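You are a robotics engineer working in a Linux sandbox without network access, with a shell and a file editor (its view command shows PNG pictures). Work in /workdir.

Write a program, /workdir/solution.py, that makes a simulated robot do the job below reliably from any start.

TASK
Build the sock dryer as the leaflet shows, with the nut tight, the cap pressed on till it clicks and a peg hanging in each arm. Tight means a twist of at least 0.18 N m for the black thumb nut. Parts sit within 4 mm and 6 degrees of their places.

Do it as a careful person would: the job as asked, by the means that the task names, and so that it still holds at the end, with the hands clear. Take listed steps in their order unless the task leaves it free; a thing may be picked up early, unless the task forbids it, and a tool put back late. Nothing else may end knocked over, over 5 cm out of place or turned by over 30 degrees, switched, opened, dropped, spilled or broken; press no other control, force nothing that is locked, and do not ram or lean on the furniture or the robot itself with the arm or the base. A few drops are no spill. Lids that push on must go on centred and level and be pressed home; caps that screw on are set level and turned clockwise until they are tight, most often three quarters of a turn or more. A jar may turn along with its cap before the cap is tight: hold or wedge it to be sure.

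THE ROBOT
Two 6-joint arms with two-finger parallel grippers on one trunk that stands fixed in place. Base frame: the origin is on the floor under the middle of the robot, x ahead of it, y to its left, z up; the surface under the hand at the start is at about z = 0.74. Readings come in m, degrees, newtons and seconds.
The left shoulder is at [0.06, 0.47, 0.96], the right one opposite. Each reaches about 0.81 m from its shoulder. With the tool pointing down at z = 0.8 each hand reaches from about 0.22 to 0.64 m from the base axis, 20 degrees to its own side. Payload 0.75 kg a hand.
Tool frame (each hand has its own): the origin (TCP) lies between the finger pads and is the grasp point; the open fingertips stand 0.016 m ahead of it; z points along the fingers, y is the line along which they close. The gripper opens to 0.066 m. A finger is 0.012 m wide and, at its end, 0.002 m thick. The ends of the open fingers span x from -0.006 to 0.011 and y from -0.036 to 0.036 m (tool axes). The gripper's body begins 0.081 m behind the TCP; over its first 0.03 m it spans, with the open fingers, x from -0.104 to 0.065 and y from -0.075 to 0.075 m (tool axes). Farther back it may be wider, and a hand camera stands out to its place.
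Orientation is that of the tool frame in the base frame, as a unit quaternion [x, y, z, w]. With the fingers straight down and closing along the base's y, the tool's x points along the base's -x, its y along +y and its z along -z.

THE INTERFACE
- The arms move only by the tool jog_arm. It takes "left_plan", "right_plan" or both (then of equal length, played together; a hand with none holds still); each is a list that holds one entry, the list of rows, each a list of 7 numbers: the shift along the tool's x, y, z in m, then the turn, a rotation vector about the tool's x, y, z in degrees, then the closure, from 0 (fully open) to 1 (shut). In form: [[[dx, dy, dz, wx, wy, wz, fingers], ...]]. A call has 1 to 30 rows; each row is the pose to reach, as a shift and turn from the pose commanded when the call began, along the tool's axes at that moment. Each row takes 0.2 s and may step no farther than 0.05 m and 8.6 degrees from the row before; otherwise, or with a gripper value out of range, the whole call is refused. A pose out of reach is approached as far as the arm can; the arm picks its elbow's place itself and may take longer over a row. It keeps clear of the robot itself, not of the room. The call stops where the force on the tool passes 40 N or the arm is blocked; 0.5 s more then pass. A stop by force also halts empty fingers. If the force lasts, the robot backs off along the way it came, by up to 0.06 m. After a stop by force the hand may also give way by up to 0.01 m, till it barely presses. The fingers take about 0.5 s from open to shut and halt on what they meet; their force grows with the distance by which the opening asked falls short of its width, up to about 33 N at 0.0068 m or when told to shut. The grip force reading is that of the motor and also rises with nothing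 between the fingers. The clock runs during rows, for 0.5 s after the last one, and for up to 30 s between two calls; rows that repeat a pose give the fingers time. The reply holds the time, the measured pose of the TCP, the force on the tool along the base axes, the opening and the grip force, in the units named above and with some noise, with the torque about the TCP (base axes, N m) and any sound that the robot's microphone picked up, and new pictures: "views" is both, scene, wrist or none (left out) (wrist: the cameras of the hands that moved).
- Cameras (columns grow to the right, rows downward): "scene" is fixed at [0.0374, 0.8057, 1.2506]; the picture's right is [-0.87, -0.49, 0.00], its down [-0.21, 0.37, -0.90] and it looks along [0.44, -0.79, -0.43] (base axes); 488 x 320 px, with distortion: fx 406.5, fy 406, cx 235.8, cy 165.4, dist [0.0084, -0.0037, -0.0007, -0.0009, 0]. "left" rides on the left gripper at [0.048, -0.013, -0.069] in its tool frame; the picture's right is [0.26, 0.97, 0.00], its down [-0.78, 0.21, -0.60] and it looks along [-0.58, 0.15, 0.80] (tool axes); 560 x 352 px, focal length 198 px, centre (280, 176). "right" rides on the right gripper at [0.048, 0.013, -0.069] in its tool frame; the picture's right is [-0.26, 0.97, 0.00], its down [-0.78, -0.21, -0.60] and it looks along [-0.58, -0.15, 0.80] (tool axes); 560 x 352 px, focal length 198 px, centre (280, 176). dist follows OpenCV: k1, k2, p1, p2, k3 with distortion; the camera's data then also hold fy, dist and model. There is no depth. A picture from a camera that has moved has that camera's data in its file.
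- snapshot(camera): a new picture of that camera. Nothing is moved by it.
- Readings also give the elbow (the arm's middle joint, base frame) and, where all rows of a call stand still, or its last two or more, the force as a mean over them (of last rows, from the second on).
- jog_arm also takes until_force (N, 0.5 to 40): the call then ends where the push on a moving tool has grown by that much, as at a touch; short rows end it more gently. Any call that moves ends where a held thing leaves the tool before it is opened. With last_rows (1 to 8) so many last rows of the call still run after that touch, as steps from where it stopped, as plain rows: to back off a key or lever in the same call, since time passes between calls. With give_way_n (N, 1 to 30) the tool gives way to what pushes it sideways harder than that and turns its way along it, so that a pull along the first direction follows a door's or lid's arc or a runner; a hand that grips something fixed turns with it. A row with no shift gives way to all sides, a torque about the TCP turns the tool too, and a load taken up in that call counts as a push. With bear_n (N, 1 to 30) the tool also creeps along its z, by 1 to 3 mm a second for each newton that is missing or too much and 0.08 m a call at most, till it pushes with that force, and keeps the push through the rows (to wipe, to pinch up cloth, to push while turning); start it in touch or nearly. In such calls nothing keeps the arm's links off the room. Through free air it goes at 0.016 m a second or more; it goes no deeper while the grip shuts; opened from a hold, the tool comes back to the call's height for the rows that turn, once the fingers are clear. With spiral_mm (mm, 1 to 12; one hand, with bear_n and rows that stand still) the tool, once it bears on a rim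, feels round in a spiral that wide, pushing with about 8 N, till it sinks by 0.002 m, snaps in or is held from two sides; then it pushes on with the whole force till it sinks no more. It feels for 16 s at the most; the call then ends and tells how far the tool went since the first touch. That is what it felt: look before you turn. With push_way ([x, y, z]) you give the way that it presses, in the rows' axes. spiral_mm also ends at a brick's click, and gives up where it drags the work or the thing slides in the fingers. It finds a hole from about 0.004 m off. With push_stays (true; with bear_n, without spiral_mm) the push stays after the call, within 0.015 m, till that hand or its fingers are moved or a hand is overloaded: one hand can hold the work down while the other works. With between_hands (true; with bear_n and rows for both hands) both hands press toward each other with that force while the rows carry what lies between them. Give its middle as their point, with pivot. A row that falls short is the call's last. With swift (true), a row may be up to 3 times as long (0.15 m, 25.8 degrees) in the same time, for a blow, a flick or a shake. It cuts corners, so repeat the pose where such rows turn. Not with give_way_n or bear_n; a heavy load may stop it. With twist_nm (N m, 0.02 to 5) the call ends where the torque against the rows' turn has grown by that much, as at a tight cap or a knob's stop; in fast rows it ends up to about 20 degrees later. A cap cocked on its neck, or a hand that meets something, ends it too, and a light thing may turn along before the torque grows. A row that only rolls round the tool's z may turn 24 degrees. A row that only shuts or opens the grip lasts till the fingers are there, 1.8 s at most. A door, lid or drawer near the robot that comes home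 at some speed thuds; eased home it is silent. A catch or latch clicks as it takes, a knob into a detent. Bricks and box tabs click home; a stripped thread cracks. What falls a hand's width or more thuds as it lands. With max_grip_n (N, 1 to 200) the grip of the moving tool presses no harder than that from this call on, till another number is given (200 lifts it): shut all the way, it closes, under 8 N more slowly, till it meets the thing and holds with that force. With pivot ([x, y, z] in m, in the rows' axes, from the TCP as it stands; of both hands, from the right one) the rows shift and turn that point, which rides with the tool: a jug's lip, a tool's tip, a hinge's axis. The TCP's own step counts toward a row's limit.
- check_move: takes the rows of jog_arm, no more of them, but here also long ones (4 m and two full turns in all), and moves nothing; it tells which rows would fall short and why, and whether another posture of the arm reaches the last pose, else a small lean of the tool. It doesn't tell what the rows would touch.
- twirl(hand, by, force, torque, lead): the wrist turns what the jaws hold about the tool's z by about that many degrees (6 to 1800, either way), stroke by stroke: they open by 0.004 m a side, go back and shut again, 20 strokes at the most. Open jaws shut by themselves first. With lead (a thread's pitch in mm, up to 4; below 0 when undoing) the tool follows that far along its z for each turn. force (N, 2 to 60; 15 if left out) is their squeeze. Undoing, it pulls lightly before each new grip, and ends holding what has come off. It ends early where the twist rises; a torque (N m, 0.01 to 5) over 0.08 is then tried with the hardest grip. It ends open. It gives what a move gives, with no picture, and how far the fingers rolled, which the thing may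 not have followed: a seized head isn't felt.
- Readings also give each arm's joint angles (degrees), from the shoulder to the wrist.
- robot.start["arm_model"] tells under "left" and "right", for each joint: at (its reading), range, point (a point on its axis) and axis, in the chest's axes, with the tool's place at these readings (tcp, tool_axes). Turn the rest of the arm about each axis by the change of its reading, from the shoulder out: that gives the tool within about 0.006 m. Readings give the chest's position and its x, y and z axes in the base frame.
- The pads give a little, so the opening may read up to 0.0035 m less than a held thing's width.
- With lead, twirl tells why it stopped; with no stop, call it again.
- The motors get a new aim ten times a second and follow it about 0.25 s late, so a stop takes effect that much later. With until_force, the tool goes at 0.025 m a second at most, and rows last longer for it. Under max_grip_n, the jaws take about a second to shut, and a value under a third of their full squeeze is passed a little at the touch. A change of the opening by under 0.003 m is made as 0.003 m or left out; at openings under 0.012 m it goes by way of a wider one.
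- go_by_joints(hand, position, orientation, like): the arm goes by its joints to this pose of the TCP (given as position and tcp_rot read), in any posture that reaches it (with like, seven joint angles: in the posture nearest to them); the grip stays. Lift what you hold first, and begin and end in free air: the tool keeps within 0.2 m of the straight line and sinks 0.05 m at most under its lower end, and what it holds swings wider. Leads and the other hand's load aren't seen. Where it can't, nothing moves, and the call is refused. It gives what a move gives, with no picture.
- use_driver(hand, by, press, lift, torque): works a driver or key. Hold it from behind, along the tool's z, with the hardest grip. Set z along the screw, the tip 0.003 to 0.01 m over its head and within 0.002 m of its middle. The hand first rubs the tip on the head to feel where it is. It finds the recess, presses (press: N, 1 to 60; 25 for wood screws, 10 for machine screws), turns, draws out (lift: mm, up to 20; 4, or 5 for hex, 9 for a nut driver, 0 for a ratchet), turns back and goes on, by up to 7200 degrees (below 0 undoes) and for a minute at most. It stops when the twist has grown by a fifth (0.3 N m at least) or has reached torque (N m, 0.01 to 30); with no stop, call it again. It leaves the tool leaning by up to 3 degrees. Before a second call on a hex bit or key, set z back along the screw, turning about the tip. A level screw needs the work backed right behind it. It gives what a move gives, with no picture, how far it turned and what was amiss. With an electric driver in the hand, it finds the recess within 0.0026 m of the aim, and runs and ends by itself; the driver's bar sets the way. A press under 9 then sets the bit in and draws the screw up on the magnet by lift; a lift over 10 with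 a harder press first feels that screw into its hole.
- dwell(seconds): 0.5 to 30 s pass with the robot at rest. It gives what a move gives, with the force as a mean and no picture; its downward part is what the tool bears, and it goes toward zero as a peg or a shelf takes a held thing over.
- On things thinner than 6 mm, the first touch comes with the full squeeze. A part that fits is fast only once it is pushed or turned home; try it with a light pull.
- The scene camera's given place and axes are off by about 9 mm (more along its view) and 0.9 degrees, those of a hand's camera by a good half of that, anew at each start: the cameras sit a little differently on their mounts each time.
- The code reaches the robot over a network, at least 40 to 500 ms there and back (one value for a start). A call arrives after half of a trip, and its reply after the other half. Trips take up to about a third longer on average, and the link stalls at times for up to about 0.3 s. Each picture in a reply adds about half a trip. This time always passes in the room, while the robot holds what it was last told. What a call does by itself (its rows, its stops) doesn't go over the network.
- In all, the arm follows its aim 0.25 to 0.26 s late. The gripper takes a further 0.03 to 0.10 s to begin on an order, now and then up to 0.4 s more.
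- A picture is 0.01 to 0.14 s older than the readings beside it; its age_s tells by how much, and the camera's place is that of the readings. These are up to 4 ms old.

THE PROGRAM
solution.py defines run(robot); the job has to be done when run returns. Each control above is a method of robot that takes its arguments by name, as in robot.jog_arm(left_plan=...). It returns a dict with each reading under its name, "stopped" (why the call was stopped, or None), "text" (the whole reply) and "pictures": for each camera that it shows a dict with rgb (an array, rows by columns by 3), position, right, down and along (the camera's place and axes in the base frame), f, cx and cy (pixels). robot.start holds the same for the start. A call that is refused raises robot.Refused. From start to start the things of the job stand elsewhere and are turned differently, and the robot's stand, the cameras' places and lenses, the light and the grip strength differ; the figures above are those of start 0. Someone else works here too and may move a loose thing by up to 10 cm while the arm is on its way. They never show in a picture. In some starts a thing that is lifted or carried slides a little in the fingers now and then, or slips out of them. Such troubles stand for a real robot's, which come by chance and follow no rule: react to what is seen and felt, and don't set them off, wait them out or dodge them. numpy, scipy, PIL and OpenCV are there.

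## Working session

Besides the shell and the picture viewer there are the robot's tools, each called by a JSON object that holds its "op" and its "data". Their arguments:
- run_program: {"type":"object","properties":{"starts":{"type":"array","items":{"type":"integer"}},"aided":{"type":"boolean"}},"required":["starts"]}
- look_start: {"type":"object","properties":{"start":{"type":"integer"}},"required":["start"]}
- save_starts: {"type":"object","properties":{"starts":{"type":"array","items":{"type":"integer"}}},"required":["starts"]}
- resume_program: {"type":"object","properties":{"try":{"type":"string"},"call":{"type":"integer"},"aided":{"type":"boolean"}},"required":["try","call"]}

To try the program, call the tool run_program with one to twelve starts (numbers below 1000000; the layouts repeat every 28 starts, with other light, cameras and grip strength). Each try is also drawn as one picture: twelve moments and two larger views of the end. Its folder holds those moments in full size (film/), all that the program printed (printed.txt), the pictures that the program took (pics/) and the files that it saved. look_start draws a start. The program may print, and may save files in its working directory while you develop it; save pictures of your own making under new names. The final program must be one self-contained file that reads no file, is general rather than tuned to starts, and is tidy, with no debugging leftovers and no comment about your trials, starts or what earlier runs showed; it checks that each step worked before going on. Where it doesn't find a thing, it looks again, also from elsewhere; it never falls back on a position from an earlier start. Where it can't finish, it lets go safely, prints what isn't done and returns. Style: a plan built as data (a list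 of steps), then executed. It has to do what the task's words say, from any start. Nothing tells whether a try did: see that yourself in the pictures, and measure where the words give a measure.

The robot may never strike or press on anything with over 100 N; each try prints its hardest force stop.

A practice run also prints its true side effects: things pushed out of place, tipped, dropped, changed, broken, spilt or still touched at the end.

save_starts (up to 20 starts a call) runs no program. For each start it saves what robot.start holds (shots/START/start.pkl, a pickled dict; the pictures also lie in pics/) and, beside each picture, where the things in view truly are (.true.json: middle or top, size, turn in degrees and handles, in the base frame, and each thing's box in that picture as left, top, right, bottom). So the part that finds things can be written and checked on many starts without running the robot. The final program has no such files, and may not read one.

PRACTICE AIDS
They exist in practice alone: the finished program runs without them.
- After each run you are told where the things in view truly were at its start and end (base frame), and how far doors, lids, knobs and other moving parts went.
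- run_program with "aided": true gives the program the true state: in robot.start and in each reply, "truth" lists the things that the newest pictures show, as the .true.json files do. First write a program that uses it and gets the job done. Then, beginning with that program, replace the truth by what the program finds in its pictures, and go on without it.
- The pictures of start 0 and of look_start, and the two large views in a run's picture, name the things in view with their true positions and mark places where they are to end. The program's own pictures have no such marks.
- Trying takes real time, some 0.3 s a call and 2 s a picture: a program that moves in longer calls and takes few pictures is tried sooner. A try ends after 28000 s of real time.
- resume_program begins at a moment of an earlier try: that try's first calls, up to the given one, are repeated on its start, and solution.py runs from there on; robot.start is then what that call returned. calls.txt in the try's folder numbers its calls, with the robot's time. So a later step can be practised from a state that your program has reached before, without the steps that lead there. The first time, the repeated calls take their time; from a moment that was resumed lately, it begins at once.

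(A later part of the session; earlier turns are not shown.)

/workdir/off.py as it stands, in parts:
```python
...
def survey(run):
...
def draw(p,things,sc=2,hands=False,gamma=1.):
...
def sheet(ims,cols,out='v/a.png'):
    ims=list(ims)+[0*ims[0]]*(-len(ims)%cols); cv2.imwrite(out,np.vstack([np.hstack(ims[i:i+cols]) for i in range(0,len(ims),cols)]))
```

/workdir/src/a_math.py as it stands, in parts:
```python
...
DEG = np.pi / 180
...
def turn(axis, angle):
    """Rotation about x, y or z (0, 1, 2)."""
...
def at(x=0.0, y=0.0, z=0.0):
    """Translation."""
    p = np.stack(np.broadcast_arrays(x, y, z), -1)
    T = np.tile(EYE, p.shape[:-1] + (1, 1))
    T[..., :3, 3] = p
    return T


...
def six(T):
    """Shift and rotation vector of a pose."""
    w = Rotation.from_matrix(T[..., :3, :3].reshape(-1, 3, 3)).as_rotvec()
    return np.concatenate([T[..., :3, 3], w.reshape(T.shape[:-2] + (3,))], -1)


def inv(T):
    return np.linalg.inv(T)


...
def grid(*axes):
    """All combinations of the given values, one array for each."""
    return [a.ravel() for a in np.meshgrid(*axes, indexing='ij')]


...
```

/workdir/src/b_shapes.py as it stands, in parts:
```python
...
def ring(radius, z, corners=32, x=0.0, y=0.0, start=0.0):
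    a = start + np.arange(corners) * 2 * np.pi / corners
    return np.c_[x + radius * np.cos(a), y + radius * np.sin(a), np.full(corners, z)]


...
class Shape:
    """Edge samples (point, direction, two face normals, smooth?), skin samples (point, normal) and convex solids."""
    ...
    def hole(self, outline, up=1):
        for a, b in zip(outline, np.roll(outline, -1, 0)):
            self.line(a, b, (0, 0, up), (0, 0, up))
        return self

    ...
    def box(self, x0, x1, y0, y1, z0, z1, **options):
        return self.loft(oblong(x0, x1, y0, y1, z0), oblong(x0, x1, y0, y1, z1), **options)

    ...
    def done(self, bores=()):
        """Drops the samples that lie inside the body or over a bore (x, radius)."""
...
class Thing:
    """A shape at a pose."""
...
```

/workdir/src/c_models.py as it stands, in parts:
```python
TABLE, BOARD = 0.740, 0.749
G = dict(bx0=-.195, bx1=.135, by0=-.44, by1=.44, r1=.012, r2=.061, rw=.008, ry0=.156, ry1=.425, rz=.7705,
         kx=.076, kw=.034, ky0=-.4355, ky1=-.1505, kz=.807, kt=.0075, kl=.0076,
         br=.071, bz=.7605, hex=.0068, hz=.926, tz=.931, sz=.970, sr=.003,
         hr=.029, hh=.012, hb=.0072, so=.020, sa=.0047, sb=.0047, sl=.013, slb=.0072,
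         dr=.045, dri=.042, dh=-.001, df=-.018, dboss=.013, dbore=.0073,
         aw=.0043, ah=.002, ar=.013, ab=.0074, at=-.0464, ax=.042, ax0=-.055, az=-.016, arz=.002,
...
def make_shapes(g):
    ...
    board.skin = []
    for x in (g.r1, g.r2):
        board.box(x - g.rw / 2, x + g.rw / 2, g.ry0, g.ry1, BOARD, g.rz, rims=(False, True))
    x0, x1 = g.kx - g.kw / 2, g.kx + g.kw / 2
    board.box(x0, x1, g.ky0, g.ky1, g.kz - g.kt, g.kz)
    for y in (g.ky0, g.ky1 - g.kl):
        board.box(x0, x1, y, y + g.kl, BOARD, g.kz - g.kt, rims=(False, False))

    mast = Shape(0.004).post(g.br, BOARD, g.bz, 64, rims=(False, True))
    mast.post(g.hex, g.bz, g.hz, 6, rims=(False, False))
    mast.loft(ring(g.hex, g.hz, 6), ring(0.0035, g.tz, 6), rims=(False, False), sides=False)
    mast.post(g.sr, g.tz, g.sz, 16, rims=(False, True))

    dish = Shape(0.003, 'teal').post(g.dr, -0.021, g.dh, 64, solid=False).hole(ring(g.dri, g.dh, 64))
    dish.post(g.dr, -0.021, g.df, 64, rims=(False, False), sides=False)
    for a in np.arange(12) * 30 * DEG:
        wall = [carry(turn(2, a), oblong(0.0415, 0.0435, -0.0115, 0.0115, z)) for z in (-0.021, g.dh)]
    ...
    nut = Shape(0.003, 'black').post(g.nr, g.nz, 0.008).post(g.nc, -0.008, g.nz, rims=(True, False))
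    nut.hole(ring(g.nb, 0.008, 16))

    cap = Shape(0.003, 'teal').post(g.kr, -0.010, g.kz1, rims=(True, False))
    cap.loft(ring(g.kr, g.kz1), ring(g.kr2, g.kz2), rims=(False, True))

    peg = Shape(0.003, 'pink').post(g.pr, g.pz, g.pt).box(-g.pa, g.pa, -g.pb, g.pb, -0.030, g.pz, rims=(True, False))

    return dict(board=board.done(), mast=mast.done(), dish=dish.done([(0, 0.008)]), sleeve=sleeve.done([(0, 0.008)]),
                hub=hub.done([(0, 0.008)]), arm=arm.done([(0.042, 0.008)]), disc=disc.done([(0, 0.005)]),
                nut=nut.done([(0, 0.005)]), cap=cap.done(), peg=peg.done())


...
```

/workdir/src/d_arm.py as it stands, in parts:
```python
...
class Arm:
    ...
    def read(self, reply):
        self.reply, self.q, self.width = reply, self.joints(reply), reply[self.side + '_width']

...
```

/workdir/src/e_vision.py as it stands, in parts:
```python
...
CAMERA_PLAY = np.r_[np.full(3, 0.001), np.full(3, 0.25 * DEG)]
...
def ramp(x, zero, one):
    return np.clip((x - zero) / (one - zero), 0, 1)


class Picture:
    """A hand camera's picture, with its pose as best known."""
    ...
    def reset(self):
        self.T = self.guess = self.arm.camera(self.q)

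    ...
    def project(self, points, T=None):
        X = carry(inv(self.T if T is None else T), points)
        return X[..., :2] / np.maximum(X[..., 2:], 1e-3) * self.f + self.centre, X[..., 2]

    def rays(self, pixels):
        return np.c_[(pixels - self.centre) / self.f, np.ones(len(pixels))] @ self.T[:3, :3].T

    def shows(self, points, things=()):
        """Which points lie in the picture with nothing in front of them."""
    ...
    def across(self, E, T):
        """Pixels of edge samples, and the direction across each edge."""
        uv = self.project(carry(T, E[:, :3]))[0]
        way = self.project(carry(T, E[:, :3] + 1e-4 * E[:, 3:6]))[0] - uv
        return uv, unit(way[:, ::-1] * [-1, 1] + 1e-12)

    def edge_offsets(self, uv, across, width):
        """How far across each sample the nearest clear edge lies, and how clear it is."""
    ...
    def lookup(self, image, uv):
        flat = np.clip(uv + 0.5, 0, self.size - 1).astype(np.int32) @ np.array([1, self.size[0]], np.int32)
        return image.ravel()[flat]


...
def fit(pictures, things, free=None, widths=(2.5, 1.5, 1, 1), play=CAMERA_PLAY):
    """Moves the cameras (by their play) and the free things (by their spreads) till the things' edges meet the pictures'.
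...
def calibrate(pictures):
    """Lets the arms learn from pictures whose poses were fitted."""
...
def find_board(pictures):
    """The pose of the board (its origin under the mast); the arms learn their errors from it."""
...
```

```bash
cd /workdir && cat src/d_arm.py src/e_vision.py
```

```text
# ---------------------------------------------------------------- arms

OPEN = 0.066
MIRROR = np.diag([1.0, -1, 1, 1])
SAG = np.array([0, 1.16, 1.03, 3, 1, 0]) * DEG
FRICTION = np.array([0.12, 0.275, 0.34, 0.15, 0.15, 0.15]) * DEG
FRICTION_PER_LOAD = np.array([0, 0.5, 0, 0, 1, 0]) * DEG
# How far an arm may be from its drawing: base pose, joint zeros, bending under load, camera mount.
ERROR_SIZES = np.r_[0.02, 0.02, 0.004, np.array([0.3, 0.3, 2]) * DEG, np.full(6, 2.5 * DEG), np.full(6, 1.5 * DEG),
                    0.003, 0.003, 0.006, np.full(3, 0.5 * DEG)]


class Setback(Exception):
    """A step didn't go as planned."""


class Arm:
    """One arm: its readings, its true kinematics as far as learnt, and moves that allow for sag and friction."""

    def __init__(self, robot, side):
        self.robot, self.side = robot, side
        way = 1 if side == 'left' else -1
        self.way, self.signs = way, np.array([-way, 1, 1, -way, 1, -way])
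        self.shoulder = at(0.06, 0.47 * way, 0.96)
        self.mount = at(0.0477, -0.0126 * way, -0.0685) @ turn(2, 165.17 * DEG * way) @ turn(1, 36.62 * DEG) @ turn(2, -90 * DEG)
        self.errors = np.zeros(len(ERROR_SIZES))
        self.sightings = []
        self.held = self.in_hand = None
        self.closure, self.slack = 0.0, np.zeros(6)
        self.read(robot.start)
        self.command = None

    def joints(self, reply):
        """The joint angles of a reply, sharpened by its reading of the tool's place."""
        q = np.delete(reply[self.side + '_joint angles'], 2) * DEG * self.signs
        near = links(q + np.r_[np.zeros((1, 6)), np.eye(6) * 1e-5], self.shoulder)[2][:, :3, 3]
        J = (near[1:] - near[0]).T / 1e-5
        return q + J.T @ np.linalg.solve(J @ J.T + np.eye(3) * 0.03, reply[self.side + '_position'] - near[0])

    def read(self, reply):
        self.reply, self.q, self.width = reply, self.joints(reply), reply[self.side + '_width']

    def loads(self, q):
        """Gravity's torque on each joint, as a lever of the hand's weight."""
        upper, fore, tool = links(q, self.shoulder)
        elbow, wrist, hand = fore[..., :3, 3], carry(fore, np.array([[FOREARM, 0, 0]]))[..., 0, :], tool[..., :3, 3]
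        hand = (hand + wrist) / 2 - wrist
        roll = fore @ turn(0, q[..., 3])
        levers = [(upper[..., :3, 1], hand + 1.6 * (wrist - elbow) + 2.6 * (elbow - upper[..., :3, 3])),
                  (upper[..., :3, 1], hand + 1.6 * (wrist - elbow)), (fore[..., :3, 0], hand), (roll[..., :3, 1], hand)]
        torques = [axis[..., 1] * lever[..., 0] - axis[..., 0] * lever[..., 1] for axis, lever in levers]
        return np.stack([0 * torques[0], *torques, 0 * torques[0]], -1)

    def frames(self, q, errors=None):
        """Where upper arm, forearm and tool truly are at these readings."""
        e = self.errors if errors is None else errors
        return links(q + e[..., 6:12] + e[..., 12:18] * self.loads(q), self.shoulder @ pose(e[..., :6]))

    def tool(self, q=None):
        return self.frames(self.q if q is None else q)[2]

    def camera(self, q, errors=None):
        e = self.errors if errors is None else errors
        return self.frames(q, e)[2] @ self.mount @ pose(e[..., 18:])

    def learn(self):
        """Fits the arm's errors to the camera poses that the pictures have shown."""
        q, seen, weights = map(np.array, zip(*self.sightings))
        trials = np.r_[np.zeros((1, len(self.errors))), np.eye(len(self.errors)) * 1e-5][:, None]
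        for _ in range(4):
            miss = six(inv(self.camera(q, self.errors + trials)) @ seen)
            J = np.moveaxis(miss[0] - miss[1:], 0, -1) / 1e-5
            surprise = np.einsum('ni,nij,nj->n', miss[0], weights, miss[0])
            JW = np.swapaxes(J, 1, 2) @ weights / (1 + surprise / max(12, 2 * np.median(surprise)))[:, None, None]
            self.errors = self.errors + np.linalg.solve((JW @ J).sum(0) + np.diag(ERROR_SIZES ** -2),
                                                        (JW @ miss[0][..., None]).sum(0)[:, 0] - self.errors / ERROR_SIZES ** 2)

    def postures(self, tool):
        """The readings at which the tool truly has this pose, for both postures of the wrist."""
        q = joints_for(tool, self.shoulder @ pose(self.errors[:6])) - self.errors[6:12]
        return q - self.errors[12:18] * self.loads(q - self.errors[12:18] * self.loads(q))

    def posture(self, tool, near):
        q = self.postures(tool)
        q = np.where(abs(q[0] - near).sum(-1, keepdims=True) < abs(q[1] - near).sum(-1, keepdims=True), q[0], q[1])
        return near + wrap(q - near)

    def hand(self, q=None, width=None):
        """The gripper as things."""
        T, half = self.tool(q), (self.width if width is None else width) / 2
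        return [Thing('palm', T, PALM)] + [Thing('finger', T @ side @ at(0, half), FINGER) for side in (EYE, MIRROR)]

    def points(self, q=None):
        """The whole arm, with what it holds, as an obstacle."""
        upper, fore, tool = self.frames(self.q if q is None else q)
        rod = np.concatenate([ring(0.038, z, 10) for z in np.linspace(0, 0.3, 16)])
        parts = [thing.points()[::3] for thing in self.hand(q)] + [carry(upper, rod), carry(fore @ turn(1, 90 * DEG), rod)]
        if self.held:
            parts.append(Thing(self.held.kind, tool @ self.in_hand).points())
        return np.concatenate(parts)

    def aims(self, path):
        """Commands that make the soft joints follow a path of readings."""
        loads = self.loads(path)
        friction = FRICTION + FRICTION_PER_LOAD * abs(loads)
        slack, before, aims = self.slack, self.q, []
        for q, load, band in zip(path, loads, friction):
            slack = np.clip(slack + (q - before) / (0.12 * DEG), -1, 1)
            aims.append(q - SAG * load + band * slack)
            before = q
        self.slack = slack
        return np.array(aims)

    def jump(self, aim):
        """Goes by the joints; this also tells the command anew after a stop."""
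        T = links(aim, self.shoulder)[2]
        try:
            self.read(self.robot.go_by_joints(hand=self.side, position=T[:3, 3].tolist(), like=np.insert(aim * self.signs / DEG, 2, 0).tolist(),
                                              orientation=Rotation.from_matrix(T[:3, :3]).as_quat().tolist()))
        except self.robot.Refused as refusal:
            raise Setback(f'the {self.side} arm cannot go on ({refusal})')
        self.command = aim

    def send(self, aims, closures=None, **options):
        """Plays joint commands as rows. Tells whether all of them ran."""
        closures = np.broadcast_to(self.closure if closures is None else closures, len(aims))
        for i in range(0, len(aims), 30):
            if self.command is None:
                self.jump(self.q - SAG * self.loads(self.q))
            part = aims[i:i + 30]
            rows = six(inv(links(self.command, self.shoulder)[2]) @ links(part, self.shoulder)[2]) / [1, 1, 1, DEG, DEG, DEG]
            extra = {k: v for k, v in options.items() if k != 'views' or i + 30 >= len(aims)}
            self.read(self.robot.jog_arm(**{self.side + '_plan': [np.c_[rows, closures[i:i + 30]].tolist()]}, **extra))
            self.command, self.closure = part[-1], closures[i:i + 30][-1]
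            if self.reply['stopped'] or any('out of reach' in key for key in self.reply) or abs(self.q - part[-1]).max() > 12 * DEG:
                self.command = None
                return False
        return True

    def follow(self, path, step=0.035, hold=1, **options):
        """Follows straight pieces between postures, in rows no longer than the step."""
        if self.command is None:
            self.jump(self.q - SAG * self.loads(self.q))
        path = self.between([self.q, *path], step)[1:]
        aims = self.aims(path)
        lead = self.between([self.command, aims[0]], 0.04)[1:-1]
        return self.send(np.r_[lead, aims, [aims[-1]] * hold], **options)

    def between(self, path, step):
        """The path, cut into pieces over which no part of the hand goes farther than the step."""
        out = [path[0]]
        for a, b in zip(path, path[1:]):
            tools = links(np.linspace(a, b, 9), self.shoulder)[2]
            shift, angle = apart(tools[:-1], tools[1:])
            size = max(8 * shift.max() / step, 8 * angle.max() / min(step / 0.25, 6.5 * DEG), abs(b - a).max() / (9 * DEG))
            out += list(np.linspace(a, b, int(size) + 2)[1:])
        return np.array(out)


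# ---------------------------------------------------------------- pictures

CAMERA_PLAY = np.r_[np.full(3, 0.001), np.full(3, 0.25 * DEG)]


def hidden(points, eye, things, margin):
    """Which points the things, grown by the margin, hide from the eye."""
    solids, balls = np.concatenate([t.solids() for t in things]), np.concatenate([t.balls() for t in things])
    rays, centres = points - eye, balls[:, :3] - eye
    reach = unit(rays) @ centres.T
    i, j = np.nonzero((norm(centres) ** 2 - reach ** 2 < (balls[:, 3] + 0.003) ** 2) & (reach - balls[:, 3] < norm(rays)[:, None]))
    at_eye = (solids[..., :3] @ eye + solids[..., 3] - margin)[j]
    rise = (solids[j, :, :3] @ rays[i, :, None])[..., 0]
    crossing = -at_eye / np.where(abs(rise) < 1e-9, 1e-9, rise)
    cut = np.where(rise <= -1e-9, crossing, 0).max(1) < np.where(rise > -1e-9, crossing, 1).min(1)
    return np.bincount(i[cut], minlength=len(points)) > 0


def ramp(x, zero, one):
    return np.clip((x - zero) / (one - zero), 0, 1)


class Picture:
    """A hand camera's picture, with its pose as best known."""

    def __init__(self, arm, reply, other):
        data = reply['pictures'][arm.side]
        self.arm, self.q, self.width, self.rgb = arm, arm.q, arm.width, data['rgb']
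        self.other, self.other_q, self.other_width = other, other.q, other.width
        self.f, self.centre = data['f'], np.array([data['cx'], data['cy']]) - 0.5
        self.size = np.array(self.rgb.shape[1::-1])
        self.tones = cv2.GaussianBlur(16 * np.sqrt(self.rgb.astype(np.float32) + 10), (0, 0), 0.6)
        self.maps = {}
        self.reset()

    def reset(self):
        self.T = self.guess = self.arm.camera(self.q)

    def tool(self):
        return self.T @ inv(self.guess) @ self.arm.tool(self.q)

    def project(self, points, T=None):
        X = carry(inv(self.T if T is None else T), points)
        return X[..., :2] / np.maximum(X[..., 2:], 1e-3) * self.f + self.centre, X[..., 2]

    def rays(self, pixels):
        return np.c_[(pixels - self.centre) / self.f, np.ones(len(pixels))] @ self.T[:3, :3].T

    def shows(self, points, things=()):
        """Which points lie in the picture with nothing in front of them."""
        uv, depth = self.project(points)
        seen = (depth > 0.02) & (uv > 3).all(1) & (uv < self.size - 4).all(1)
        slip = self.T @ inv(self.arm.camera(self.q))
        fingers = [Thing(t.kind, slip @ t.T, t.shape) for t in self.arm.hand(self.q, self.width)[1:]]
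        for blinds, margin in ((fingers, 0.0012), (self.other.hand(self.other_q, self.other_width), 0.002), (things, -4e-4)):
            if blinds:
                seen[seen] = ~hidden(points[seen], self.T[:3, 3], blinds, margin)
        return seen

    def outline(self, thing, things):
        """The thing's edge samples in view, some pixels apart (in its own frame)."""
        E, view = thing.shape.edges, carry(inv(thing.T), self.T[None, :3, 3])[0] - thing.shape.edges[:, :3]
        first, second = (view * E[:, 6:9]).sum(1) > 0, (view * E[:, 9:12]).sum(1) > 0
        E = E[np.where(E[:, 12] > 0, first != second, first | second)]
        uv, across = self.across(E, thing.T)
        cells = np.c_[uv / 3, np.arctan2(*across.T) % np.pi].astype(int) @ [4, 8192, 1]
        E = E[np.unique(cells, return_index=True)[1]]
        return E[self.shows(carry(thing.T, E[:, :3]), things)]

    def across(self, E, T):
        """Pixels of edge samples, and the direction across each edge."""
        uv = self.project(carry(T, E[:, :3]))[0]
        way = self.project(carry(T, E[:, :3] + 1e-4 * E[:, 3:6]))[0] - uv
        return uv, unit(way[:, ::-1] * [-1, 1] + 1e-12)

    def edge_offsets(self, uv, across, width):
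        """How far across each sample the nearest clear edge lies, and how clear it is."""
        steps = np.arange(-int(5 * width) - 3, int(5 * width) + 4) / 2
        line = uv[:, None] + steps[:, None] * across[:, None]
        tones = sum(cv2.remap(self.tones, (line + k * across[:, None, ::-1] * [-1, 1]).astype(np.float32), None, cv2.INTER_CUBIC,
                              borderMode=cv2.BORDER_REPLICATE) for k in (-1, 0, 1)) / 3
        slope = norm(tones[:, 2:] - tones[:, :-2])
        before, peak, after, steps = slope[:, :-2], slope[:, 1:-1], slope[:, 2:], steps[2:-2]
        merit = ((peak >= after) & (peak > before)) * np.minimum(peak, 30) * np.exp(-steps ** 2 / (2 * width ** 2))
        best = np.arange(len(uv)), merit.argmax(1)
        fine = 0.25 * (before - after)[best] / np.minimum((before - 2 * peak + after)[best], -1e-6)
        return steps[best[1]] + np.clip(fine, -0.25, 0.25), ramp(peak[best], 4, 16) * (merit[best] > 0)

    def colour(self, name):
        """How much each pixel looks like a colour."""
        if name not in self.maps:
            r, g, b = np.moveaxis(cv2.GaussianBlur(self.rgb.astype(np.float32), (0, 0), 0.7), -1, 0)
            total = r + g + b + 30
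            self.maps[name] = COLOURS[name](total / 3 - 10, (r - b) / total, (2 * g - r - b) / total)
        return self.maps[name]

    def lookup(self, image, uv):
        flat = np.clip(uv + 0.5, 0, self.size - 1).astype(np.int32) @ np.array([1, self.size[0]], np.int32)
        return image.ravel()[flat]


# From brightness, warmth (red over blue) and greenness.
COLOURS = {
    'wood': lambda light, warm, green: ramp(warm, 0.06, 0.13),
}


def fit(pictures, things, free=None, widths=(2.5, 1.5, 1, 1), play=CAMERA_PLAY):
    """Moves the cameras (by their play) and the free things (by their spreads) till the things' edges meet the pictures'.

    Gives each thing's share of edge samples that found an edge, and their number."""
    free = free or {}
    bodies = [*free, *pictures]
    origins = [thing.T for thing in free] + [picture.guess for picture in pictures]
    stiffness = np.concatenate([*free.values(), *[play] * len(pictures)]) ** -2.0
    outlines = [[(thing, E) for thing in things for E in [picture.outline(thing, things)] if len(E)] for picture in pictures]
    for width in widths:
        H = np.diag(stiffness)
        pull = -stiffness * six(inv(np.array(origins)) @ np.array([body.T for body in bodies])).ravel()
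        found = {thing: np.zeros(2) for thing in things}
        for picture, parts in zip(pictures, outlines):
            picture.firmness = np.zeros((6, 6))
            for thing, E in parts:
                uv, across = picture.across(E, thing.T)
                offset, clear = picture.edge_offsets(uv, across, width)
                to_camera = inv(picture.T) @ thing.T
                X = carry(to_camera, E[:, :3])
                scale = picture.f / np.maximum(X[:, 2], 0.02)
                slope = np.c_[across, -(across * X[:, :2]).sum(1) / X[:, 2]] * scale[:, None]
                blur = 0.5 ** 2 + (2e-4 * scale) ** 2
                weight = clear / blur / (1 + offset ** 2 / (blur * width ** 2)) ** 2
                J, index = np.c_[-slope, np.cross(slope, X)], 6 * bodies.index(picture) + np.arange(6)
                if thing in free:
                    slope = slope @ to_camera[:3, :3]
                    J, index = np.c_[J, slope, np.cross(E[:, :3], slope)], np.r_[index, 6 * bodies.index(thing) + np.arange(6)]
                else:
                    picture.firmness += J.T * weight @ J
                H[np.ix_(index, index)] += J.T * weight @ J
                pull[index] += J.T @ (weight * offset)
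                found[thing] += ((abs(offset) < 1.5 * np.sqrt(blur)) & (clear > 0.2)).sum(), len(E)
        for body, step in zip(bodies, np.linalg.solve(H, pull).reshape(-1, 6)):
            body.T = body.T @ pose(step)
    return {thing: (hits / max(count, 1), count) for thing, (hits, count) in found.items()}


def calibrate(pictures):
    """Lets the arms learn from pictures whose poses were fitted."""
    for picture in pictures:
        weight = picture.firmness @ inv(np.eye(6) + (0.5 * CAMERA_PLAY[:, None]) ** 2 * picture.firmness)
        picture.arm.sightings.append((picture.q, picture.T, weight))
    for arm in {picture.arm for picture in pictures}:
        arm.learn()


def board_marks():
    """Points on and around the board, and whether each shows wood (1) or not (-1)."""
    x, y = grid(np.arange(-0.225, 0.2, 0.015), np.arange(-0.51, 0.52, 0.015))
    inside = np.minimum(np.minimum(x - G['bx0'], G['bx1'] - x), np.minimum(0.44 - abs(y), np.hypot(x, y) - G['br']))
    keep = (abs(inside) > 0.002) & (abs(inside) < 0.06) & ((x < 0.05) | (y > -0.12))
    return np.c_[x, y, np.full(len(x), BOARD)][keep], np.sign(inside[keep])


def wood_match(picture, layouts, cameras):
    """How well the wood in a picture matches the board, for many poses of the board or of the camera."""
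    marks, signs = board_marks()
    if 'board' not in picture.maps:
        pixels = np.c_[tuple(grid(*[np.arange(0, n, 4) for n in picture.size[::-1]]))][:, ::-1]
        clear = picture.shows(picture.T[:3, 3] + 0.3 * picture.rays(pixels + 1.5)).reshape(-1, picture.size[0] // 4)
        picture.maps['board'] = (2 * picture.colour('wood') - 1) * cv2.resize(cv2.erode(clear.astype(np.uint8), None, borderValue=0), picture.size)
    uv, depth = picture.project(marks, inv(layouts) @ cameras)
    return (picture.lookup(picture.maps['board'], uv) * (depth > 0)) @ signs


def find_board(pictures):
    """The pose of the board (its origin under the mast); the arms learn their errors from it."""
    x, y, yaw = grid(np.arange(0.3, 0.7, 0.02), np.arange(-0.26, 0.2, 0.02), np.arange(-16, 17, 4) * DEG)
    layouts = at(x, y) @ turn(2, yaw)
    layout = layouts[np.argmax(sum(wood_match(picture, layouts, picture.T) for picture in pictures))]
    things = [Thing('board', layout), Thing('mast', layout)]
    for span, slack, widths in ((9, 15, (5, 4, 3, 2, 1.5, 1)), (3, 8, (3, 2, 1.5, 1)), (0, 4, (2, 1.5, 1))):
        for picture in pictures:
            picture.reset()
            for step in span * DEG * np.array([1 / 4, 1 / 12]) if span else ():
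                tilts = np.array(grid(*[np.arange(-4, 5) * step] * 3)).T
                cameras = picture.T @ pose(np.c_[0 * tilts, tilts])
                picture.T = cameras[np.argmax(wood_match(picture, layout, cameras) - norm(tilts) / DEG * 0.3)]
            picture.match = fit([picture], things, widths=widths, play=slack * CAMERA_PLAY)[things[0]][0]
            picture.arm.sightings.clear()
        calibrate(pictures)
    return layout
```

```bash
cd /workdir && cat off.py t12.py ex7.py
```

```text
import glob,pickle,time,sys,json
for f in sorted(glob.glob('src/[a-h]_*.py')): exec(compile(open(f).read(),f,'exec'))
np.set_printoptions(precision=3,suppress=True,linewidth=220)
class Fake:
    Refused=KeyError
    def __init__(s,st): s.start=st
def survey(run):
    L,st=pickle.load(open(f'runs/{run}/log.pkl','rb')); rb=Fake(st); A={s:Arm(rb,s) for s in ('left','right')}; P=[]; truth={}
    for r in L:
        for a in A.values(): a.read(r)
        for s in r.get('pictures',{}):
            p=Picture(A[s],r,A['left' if s=='right' else 'right']); p.tag=r['tag']; P.append(p)
        for t in r.get('truth',[]): truth[(t['name'],*[round(c/.004) for c in t['centre']])]=t
    T=[]
    for t in truth.values():
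        if not any(u['name']==t['name'] and norm(np.array(u['centre'])-t['centre'])<.004 for u in T): T.append(t)
    pegs=[t['centre'] for t in T if t['name']=='hanging peg']
    return A,P,T,at(pegs[0][0]-.076,max(p[1] for p in pegs)+.175)
RUNS=sorted(f.split('/')[1] for f in glob.glob('runs/01[12]_*/log.pkl'))
def draw(p,things,sc=2,hands=False,gamma=1.):
    im=cv2.resize((255*(p.rgb[...,::-1]/255.)**gamma).astype(np.uint8),None,fx=sc,fy=sc,interpolation=cv2.INTER_CUBIC)
    def dots(P,c):
        uv,z=p.project(P)
        for u in uv[z>.005]:
            if abs(u).max()<3000: cv2.circle(im,tuple(np.round((u+.5)*sc-.5).astype(int)),1 if sc>1.9 else 0,c,-1)
    for t in things: dots(carry(t.T,p.outline(t,things)[:,:3]),(0,255,0) if t.kind in('board','mast') else (0,0,255))
    if hands:
        for t in p.arm.hand(p.q,p.width)[1:]+p.other.hand(p.other_q,p.other_width):
            c=carry(p.T@inv(p.arm.camera(p.q))@t.T if t.T[:3,3].tolist() and norm(t.T[:3,3]-p.T[:3,3])<.11 else t.T,t.shape.corners).reshape(-1,2,4,3)
            for b in c:
                for i in range(4):
                    for u,v in ((b[0,i],b[1,i]),(b[0,i],b[0,i-1]),(b[1,i],b[1,i-1])): dots(np.linspace(u,v,40),(255,255,0))
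    return im
def sheet(ims,cols,out='v/a.png'):
    ims=list(ims)+[0*ims[0]]*(-len(ims)%cols); cv2.imwrite(out,np.vstack([np.hstack(ims[i:i+cols]) for i in range(0,len(ims),cols)]))
exec(open('off.py').read())
for run in RUNS:
    A,P,T,lay=survey(run); t=time.time(); H=[p for p in P if p.tag[0]=='h']
    L=find_board(H); print(run,round(time.time()-t,1),six(inv(lay)@L)[[0,1,5]],np.round([p.match for p in H],2))
    things=[Thing('board',L),Thing('mast',L)]; m=[];d=[]
    for p in P:
        if p.tag[0]=='n':
            p.reset(); m.append(fit([p],things,widths=(4,3,2,1.5,1),play=4*CAMERA_PLAY)[things[0]][0]); d.append(apart(p.T,p.guess)[0]*1000); calibrate([p])
    print('    ',np.round(m,2),np.round(d,0))

import pickle
def run(robot):
    try: run2(robot)
    except Exception:
        import traceback; print(traceback.format_exc(-2)[-400:])
def run2(robot):
    LOG=[]
    A={s:Arm(robot,s) for s in ('left','right')}
    def keep(a,tag): LOG.append(dict(a.reply,side=a.side,q=a.q.copy(),cq=None if a.command is None else a.command.copy(),tag=tag))
    def go(a,x,y,z,az,tilt,roll,tag):
        T=at(x,y,z)@turn(2,az*DEG)@turn(1,-tilt*DEG)@DOWN@turn(2,roll*DEG)
        Q=a.postures(T); ok=[q for q in Q if (q>LOW+.05).all() and (q<HIGH-.05).all() and abs(q[4])>10*DEG]
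        if not ok: print('skip',a.side,tag,np.round(Q[0]/DEG)); return
        q=min(ok,key=lambda q:abs(q[3])+.3*abs(q[5]))
        path=[q]
        P=a.between([a.q,q],.02); low=min(min(t.points()[:,2].min() for t in a.hand(p)) for p in P)
        if low<min(z,a.tool()[2,3])-0.04: 
            up=np.array([0,-15,0,0,0,0])*DEG; path=[a.q+up,q+up,q]
        if not a.follow(path,hold=2,views='wrist'):
            print('short',a.side,tag,a.reply['stopped'],[k for k in a.reply if 'reach' in k]); a.jump(q-SAG*a.loads(q)); a.send(a.command[None],views='wrist')
        keep(a,tag)
        if tag[0]=='n':
            s=np.random.default_rng(len(LOG)).choice([-1,1],6); a.follow([a.q+s*2*DEG],step=.01); keep(a,'f'); LOG[-1]['s']=s
    for a in A.values():
        T=a.tool(); a.follow([a.q-np.array([0,1,0,0,0,0])*max(0.01,1.06-T[2,3])/.5])
    high=[(.33,.27,1.06,0,0,0),(.40,.16,1.06,-40,10,0),(.50,.25,1.06,-20,20,-150),(.42,.36,1.06,-80,25,0),(.42,.2,1.06,60,10,0)]
    for a in A.values():
        a.follow([a.postures(at(.33,.3*a.way,1.06)@DOWN)[0]])
    for a in A.values():
        w=a.way
        for i,(x,y,z,az,t,r) in enumerate(high): go(a,x,y*w,z,az*w,t,r*w,f'h{i}')
        a.follow([a.postures(at(.30,.35*a.way,1.06)@DOWN)[0]])
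    pegs=[t['centre'] for r in LOG+[robot.start] for t in r.get('truth',[]) if t['name']=='hanging peg']
    mx,my=pegs[0][0]-.076,max(p[1] for p in pegs)+.175
    near={'left':[(-.17,.22,.93,0,-10,0),(-.17,.42,.93,0,-10,0),(-.03,.42,.93,5,5,0),(-.03,.24,.93,-10,5,0),(0,.2,.94,80,10,0),(0,.45,.94,-90,15,0),(.13,.32,.93,-20,32,-160),(-.12,.14,.97,-50,30,0),(-.12,.15,.93,-50,72,-150)],
          'right':[(-.17,-.15,.93,0,-10,0),(-.17,-.33,.93,0,-10,0),(-.04,-.3,.95,0,0,0),(-.03,-.38,.95,90,15,0),(.06,-.24,1.0,20,28,160),(-.12,-.12,.97,45,30,0),(-.13,-.13,.93,45,72,150)]}
    for a in A.values():
        for i,(x,y,z,az,t,r) in enumerate(near[a.side]): go(a,x+mx,y+my,z,az,t,r,f'n{i}')
        a.follow([a.q+np.array([0,-20,0,0,0,0])*DEG,a.postures(at(.30,.35*a.way,1.06)@DOWN)[0]])
    pickle.dump((LOG,robot.start),open('log.pkl','wb'))
```

View /workdir/start0/pics/000_scene.png

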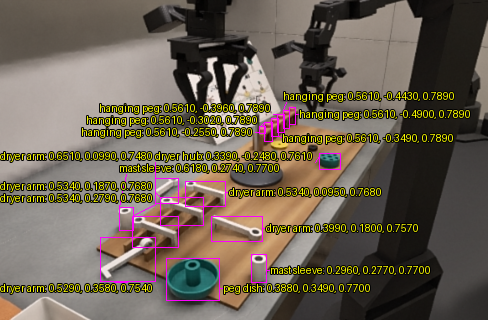

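```bash
cd /workdir && cat > t13.py <<'E'
exec(open('off.py').read())
run=sys.argv[1]
A,P,T,lay=survey(run); H=[p for p in P if p.tag[0]=='h']
L=find_board(H); print(six(inv(lay)@L)[[0,1,5]],np.round([p.match for p in H],2))
things=[Thing('board',L),Thing('mast',L)]
sheet([draw(H[int(i)],things,sc=2) for i in sys.argv[2].split(',')],2)
E
python3 t13.py 011_start20 0,1,2,5; ls start0 start0/pics pics v | head -60
```

```text
[ 0.015 -0.03   0.07 ] [0.55 0.31 0.22 0.44 0.2  0.19 0.2  0.16]
pics:

start0:
pics

start0/pics:
000_left.json
000_left.png
000_right.json
000_right.png
000_scene.json
000_scene.png

v:
a.png
b.png
```

View /workdir/v/a.png

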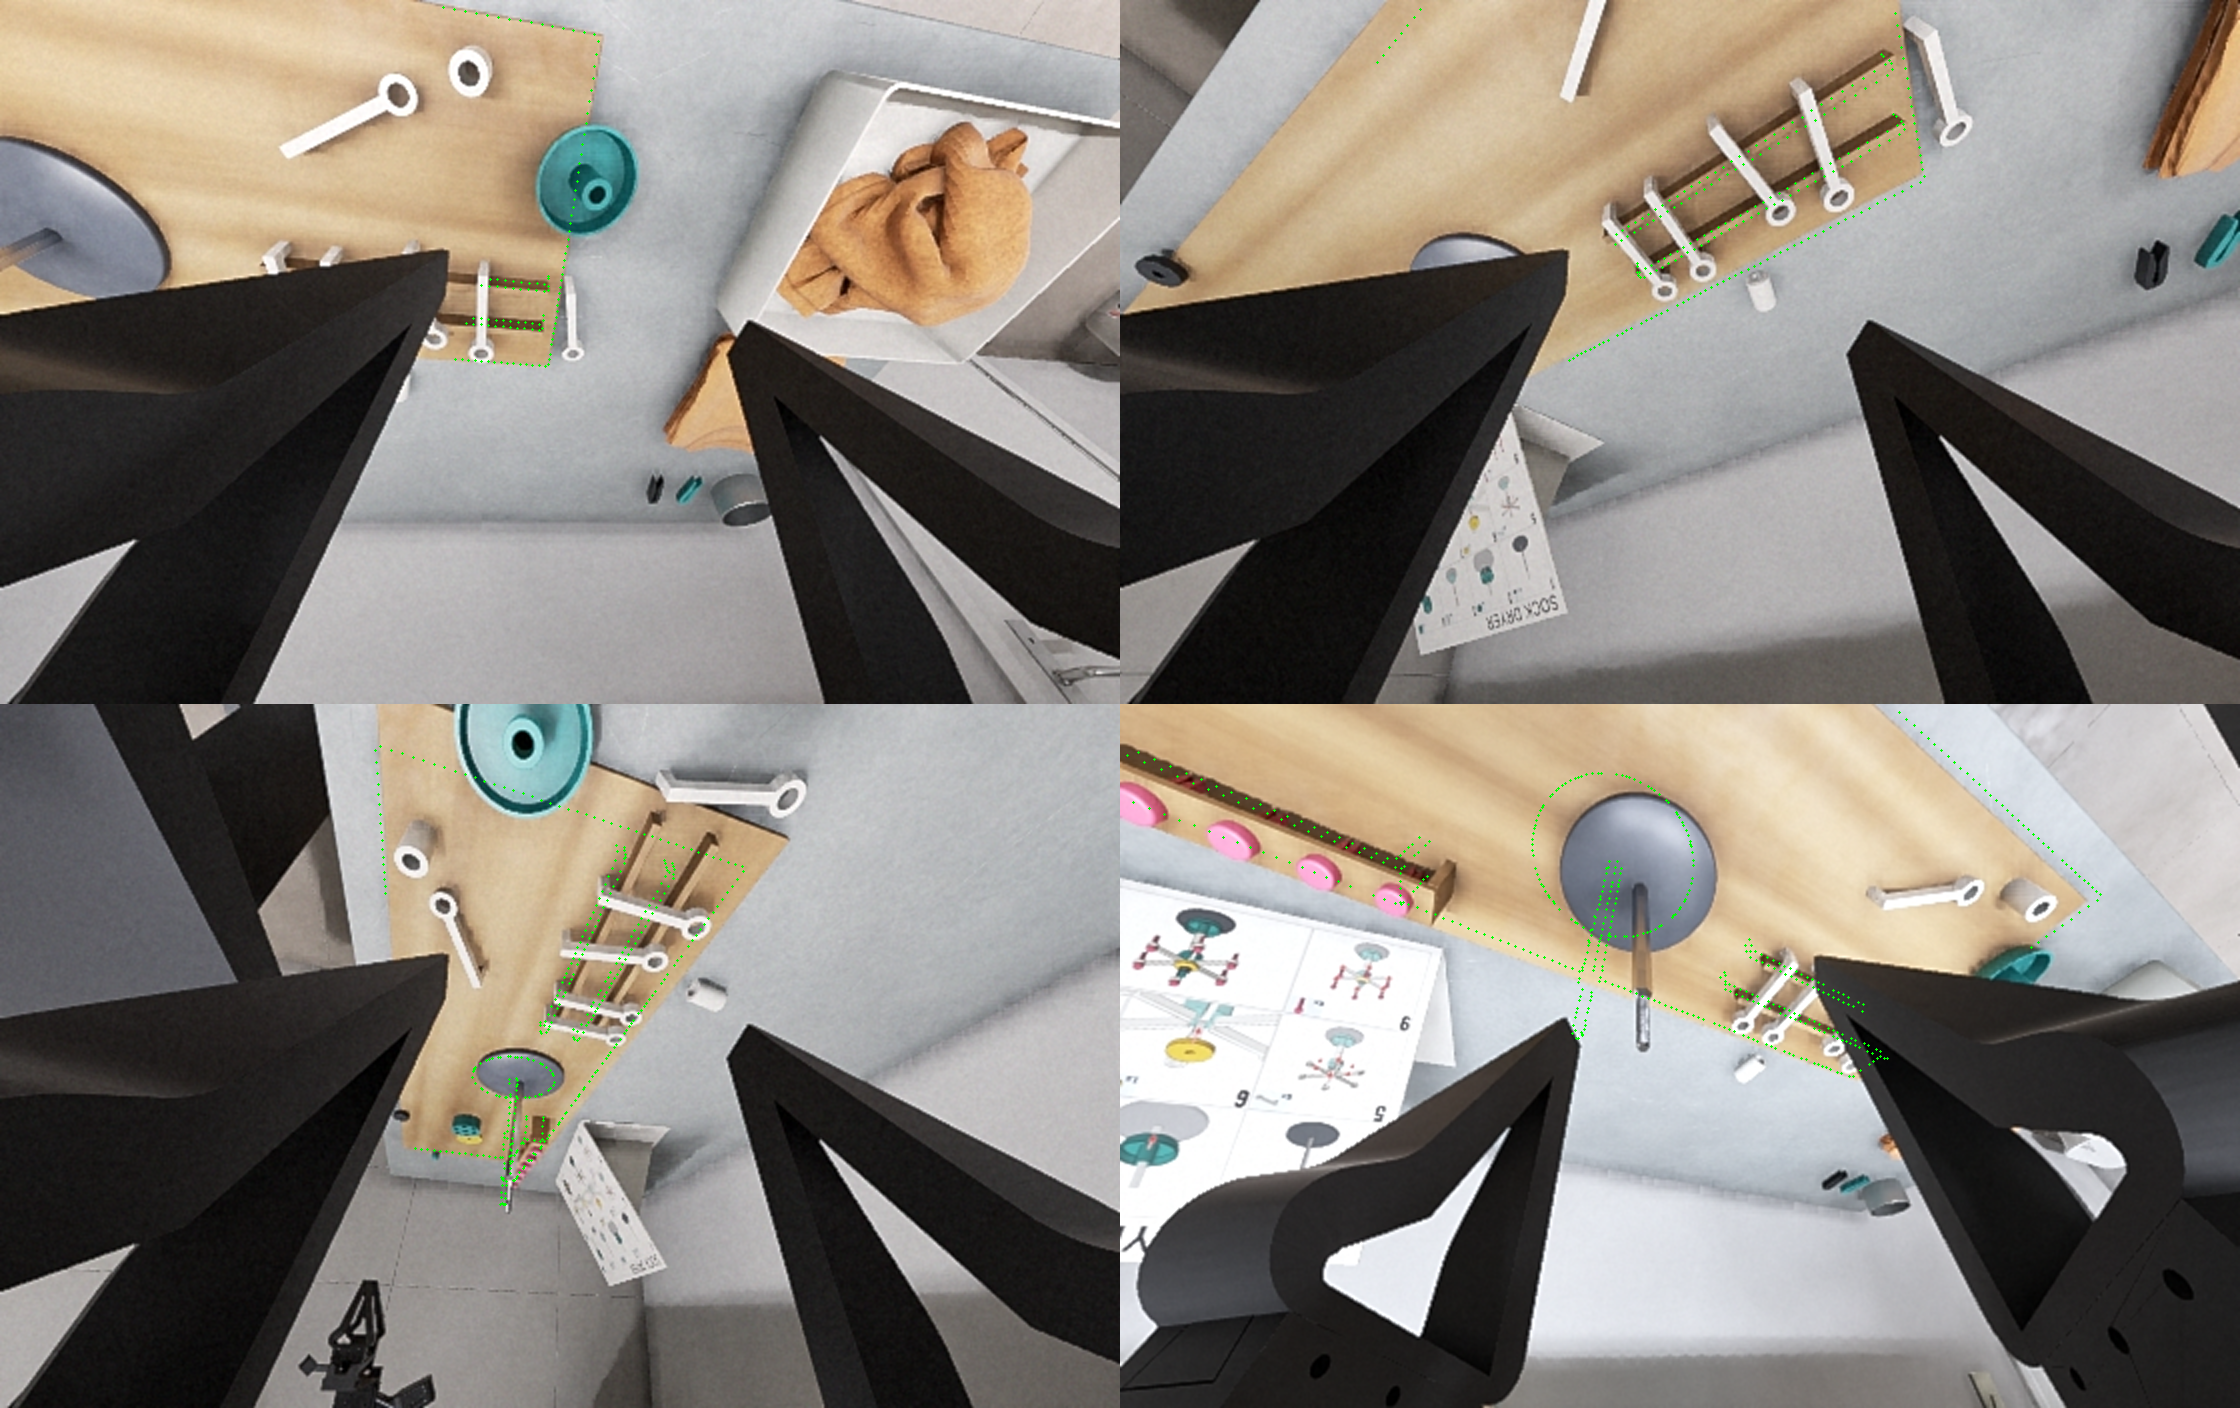

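```bash
cd /workdir && python3 - <<'E'
import re
s=open('src/e_vision.py').read()
s=s.replace('''    def colour(self, name):''','''    def wood_offsets(self, uv, across, width):
        """The same for the step from wood to anything else, which can be told from far off."""
        steps, span = np.arange(-int(3 * width) - 14, int(3 * width) + 15), min(int(width) + 2, 14)
        wood = np.cumsum(self.lookup(self.wood(), uv[:, None] + steps[:, None] * across[:, None]), 1)
        step, steps = (wood[:, 2 * span:] + wood[:, :-2 * span] - 2 * wood[:, span:-span]) / (2 * span), steps[span:-span] + 0.5
        best = np.argmax(np.where(step > 0.6, step + 0.3 * np.exp(-steps ** 2 / (2 * width ** 2)), 0), 1)
        return steps[best], ramp(step[np.arange(len(uv)), best], 0.6, 0.9)

    def wood(self):
        """1 where wood shows, -1 where something else does, 0 behind the grippers."""
        if 'board' not in self.maps:
            pixels = np.c_[tuple(grid(*[np.arange(0, n, 4) for n in self.size[::-1]]))][:, ::-1]
            clear = self.shows(self.T[:3, 3] + 0.3 * self.rays(pixels + 1.5)).reshape(-1, self.size[0] // 4)
            self.maps['board'] = (2 * self.colour('wood') - 1) * cv2.resize(cv2.erode(clear.astype(np.uint8), None, borderValue=0), self.size)
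        return self.maps['board']

    def colour(self, name):''')
s=s.replace("play=CAMERA_PLAY):\n    \"\"\"Moves","play=CAMERA_PLAY, seek=Picture.edge_offsets):\n    \"\"\"Moves")
s=s.replace("offset, clear = picture.edge_offsets(uv, across, width)","offset, clear = seek(picture, uv, across, width)")
s=s.replace("""                blur = 0.5 ** 2 + (2e-4 * scale) ** 2
                weight = clear / blur / (1 + offset ** 2 / (blur * width ** 2)) ** 2
""","""                blur = (0.5 * width) ** 2 + (2e-4 * scale) ** 2
                weight = clear / blur / (1 + offset ** 2 / (4 * blur)) ** 2
""")
i=s.index('def board_marks')
s=s[:i]+'''def find_board(pictures):
    """The pose of the board (its origin under the mast); the arms learn their errors from it."""
    x, y = grid(np.arange(-0.225, 0.2, 0.015), np.arange(-0.51, 0.52, 0.015))
    inside = np.minimum(np.minimum(x - G['bx0'], G['bx1'] - x), np.minimum(0.44 - abs(y), np.hypot(x, y) - G['br']))
    marks, signs = np.c_[x, y, 0 * x + BOARD], np.sign(inside) * (abs(inside) < 0.06)
    x, y, yaw = grid(np.arange(0.3, 0.7, 0.02), np.arange(-0.26, 0.2, 0.02), np.arange(-16, 17, 4) * DEG)
    layouts, match = at(x, y) @ turn(2, yaw), 0
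    for picture in pictures:
        uv, depth = picture.project(marks[signs != 0], inv(layouts) @ picture.T)
        match = match + (picture.lookup(picture.wood(), uv) * (depth > 0)) @ signs[signs != 0]
    layout = layouts[np.argmax(match)]
    rim, fixed = [Thing('rim', layout)], [Thing('board', layout), Thing('mast', layout)]
    for things, seek, widths in ((rim, Picture.wood_offsets, (40, 30, 20, 15, 10, 7, 5, 3, 2)), (fixed, Picture.edge_offsets, (2, 1.5, 1))):
        for width in widths:
            for picture in pictures:
                picture.reset()
                picture.arm.sightings.clear()
                picture.match = fit([picture], things, widths=[width] * 2, play=4 * width * CAMERA_PLAY, seek=seek)[things[0]][0]
            calibrate(pictures)
    return layout
'''
open('src/e_vision.py','w').write(s)
s=open('src/c_models.py').read()
s=s.replace("    mast = Shape(0.004)","""    rim = Shape(0.008).box(g.bx0, g.bx1, g.by0, g.by1, TABLE, BOARD, rims=(False, True), sides=False)
    rim.hole(ring(g.br, g.bz, 64)[::-1])

    mast = Shape(0.004)""").replace("board=board.done(),","board=board.done(), rim=rim.done(),")
open('src/c_models.py','w').write(s)
s=open('src/d_arm.py').read()
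s=s.replace("np.r_[0.02, 0.02, 0.004, np.array([0.3, 0.3, 2]) * DEG","np.r_[0.04, 0.04, 0.004, np.array([0.3, 0.3, 5]) * DEG")
open('src/d_arm.py','w').write(s)
E
python3 t12.py
```

```text
011_start0 2.5 [-0.025 -0.02   0.   ] [0.11 0.09 0.21 0.18 0.16 0.17 0.17 0.33]
     [0.1  0.08 0.08 0.14 0.18 0.25 0.15 0.16 0.09 0.27 0.2  0.17 0.17 0.14 0.16 0.22] [4. 3. 7. 5. 6. 7. 4. 4. 2. 2. 2. 3. 3. 3. 5. 4.]
011_start19 2.3 [-0.005 -0.     0.   ] [0.17 0.14 0.19 0.25 0.06 0.09 0.09 0.1 ]
     [0.16 0.14 0.18 0.13 0.19 0.22 0.18 0.06 0.09 0.1  0.09 0.05 0.16 0.07 0.08 0.06] [3. 2. 3. 1. 3. 6. 6. 4. 4. 2. 3. 1. 3. 6. 5. 4.]
011_start20 2.2 [-0.005 -0.03   0.   ] [0.25 0.29 0.22 0.33 0.06 0.1  0.08 0.09]
     [0.46 0.27 0.28 0.22 0.22 0.11 0.18 0.19 0.07 0.08 0.11 0.1  0.16 0.11 0.12] [10.  5.  7.  4.  3.  3.  5.  3.  3.  3.  3.  4.  5.  2.  7.]
012_start10 3.0 [-0.015 -0.02   0.   ] [0.31 0.19 0.18 0.18 0.21 0.13 0.13 0.08 0.19 0.13]
     [0.25 0.27 0.17 0.19 0.16 0.24 0.24 0.18 0.11 0.1  0.05 0.09 0.09 0.15 0.06 0.04] [5. 4. 2. 5. 2. 4. 1. 4. 7. 4. 4. 2. 7. 7. 4. 4.]
012_start11 3.2 [ 0.015 -0.01   0.07 ] [0.11 0.11 0.21 0.16 0.47 0.1  0.17 0.11 0.13 0.07]
     [0.1  0.2  0.14 0.12 0.11 0.12 0.1  0.17 0.12 0.09 0.12 0.14 0.09 0.13 0.09] [ 4.  9.  3.  7.  7.  8.  6.  3.  5.  1.  4. 12.  3.  4.  5.]
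012_start13 3.0 [-0.015 -0.     0.   ] [0.17 0.12 0.23 0.19 0.18 0.16 0.18 0.05 0.12 0.06]
     [0.18 0.1  0.16 0.32 0.28 0.13 0.16 0.24 0.17 0.2  0.32 0.17 0.13 0.09 0.16 0.21] [4. 4. 3. 5. 4. 6. 2. 5. 2. 7. 3. 4. 6. 5. 5. 6.]
012_start16 3.1 [-0.005 -0.03   0.   ] [0.11 0.15 0.18 0.16 0.2  0.11 0.07 0.1  0.09 0.18]
     [0.15 0.06 0.2  0.1  0.09 0.17 0.19 0.07 0.08 0.04 0.03 0.01 0.13 0.05 0.09 0.04] [ 6.  3.  2.  8.  4.  5.  5. 10.  3.  2.  1.  1.  5.  4.  8.  7.]
012_start22 2.9 [ 0.005 -0.02   0.   ] [0.17 0.1  0.08 0.18 0.19 0.14 0.14 0.1  0.22 0.12]
     [0.15 0.11 0.11 0.06 0.19 0.19 0.11 0.14 0.05 0.14 0.06 0.09 0.17 0.05 0.07 0.06] [2. 7. 5. 4. 5. 7. 2. 3. 8. 2. 1. 2. 8. 3. 4. 6.]
012_start23 3.2 [0.005 0.01  0.   ] [0.14 0.16 0.14 0.22 0.16 0.07 0.13 0.08 0.13 0.08]
     [0.15 0.15 0.14 0.17 0.2  0.14 0.1  0.06 0.09 0.07 0.03 0.07 0.04 0.06 0.07] [5. 4. 6. 4. 3. 1. 3. 7. 1. 3. 1. 2. 4. 5. 2.]
012_start25 3.1 [-0.025  0.02   0.   ] [0.07 0.13 0.15 0.16 0.21 0.12 0.21 0.08 0.12 0.15]
     [0.08 0.11 0.12 0.11 0.19 0.16 0.18 0.06 0.11 0.08 0.06 0.1  0.04 0.1  0.07 0.1 ] [ 4.  3.  2.  4.  6. 10.  8.  6.  3.  4.  2.  4.  3.  9.  0.  5.]
012_start26 3.0 [-0.025 -0.     0.   ] [0.22 0.14 0.14 0.15 0.13 0.13 0.1  0.19 0.24 0.09]
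     [0.18 0.21 0.07 0.08 0.13 0.05 0.02 0.05 0.1  0.31 0.1  0.11 0.08 0.14 0.12] [12.  1.  1.  6.  2.  1.  3.  2.  2.  5.  1.  8.  1.  8.  5.]
012_start27 3.3 [-0.005 -0.02   0.   ] [0.24 0.15 0.13 0.12 0.14 0.2  0.15 0.19 0.22 0.1 ]
     [0.2  0.17 0.1  0.16 0.15 0.15 0.08 0.13 0.11 0.08 0.18 0.09 0.22 0.14 0.15 0.08] [9. 1. 5. 9. 3. 4. 8. 6. 7. 1. 3. 2. 6. 5. 5. 4.]
012_start7 3.1 [ 0.005 -0.     0.   ] [0.15 0.17 0.18 0.16 0.19 0.04 0.06 0.15 0.17 0.15]
     [0.11 0.1  0.   0.1  0.11 0.19 0.13 0.1  0.07 0.07 0.04 0.05 0.12 0.03 0.06] [8. 1. 1. 8. 4. 2. 4. 3. 0. 3. 6. 4. 6. 2. 4.]
```

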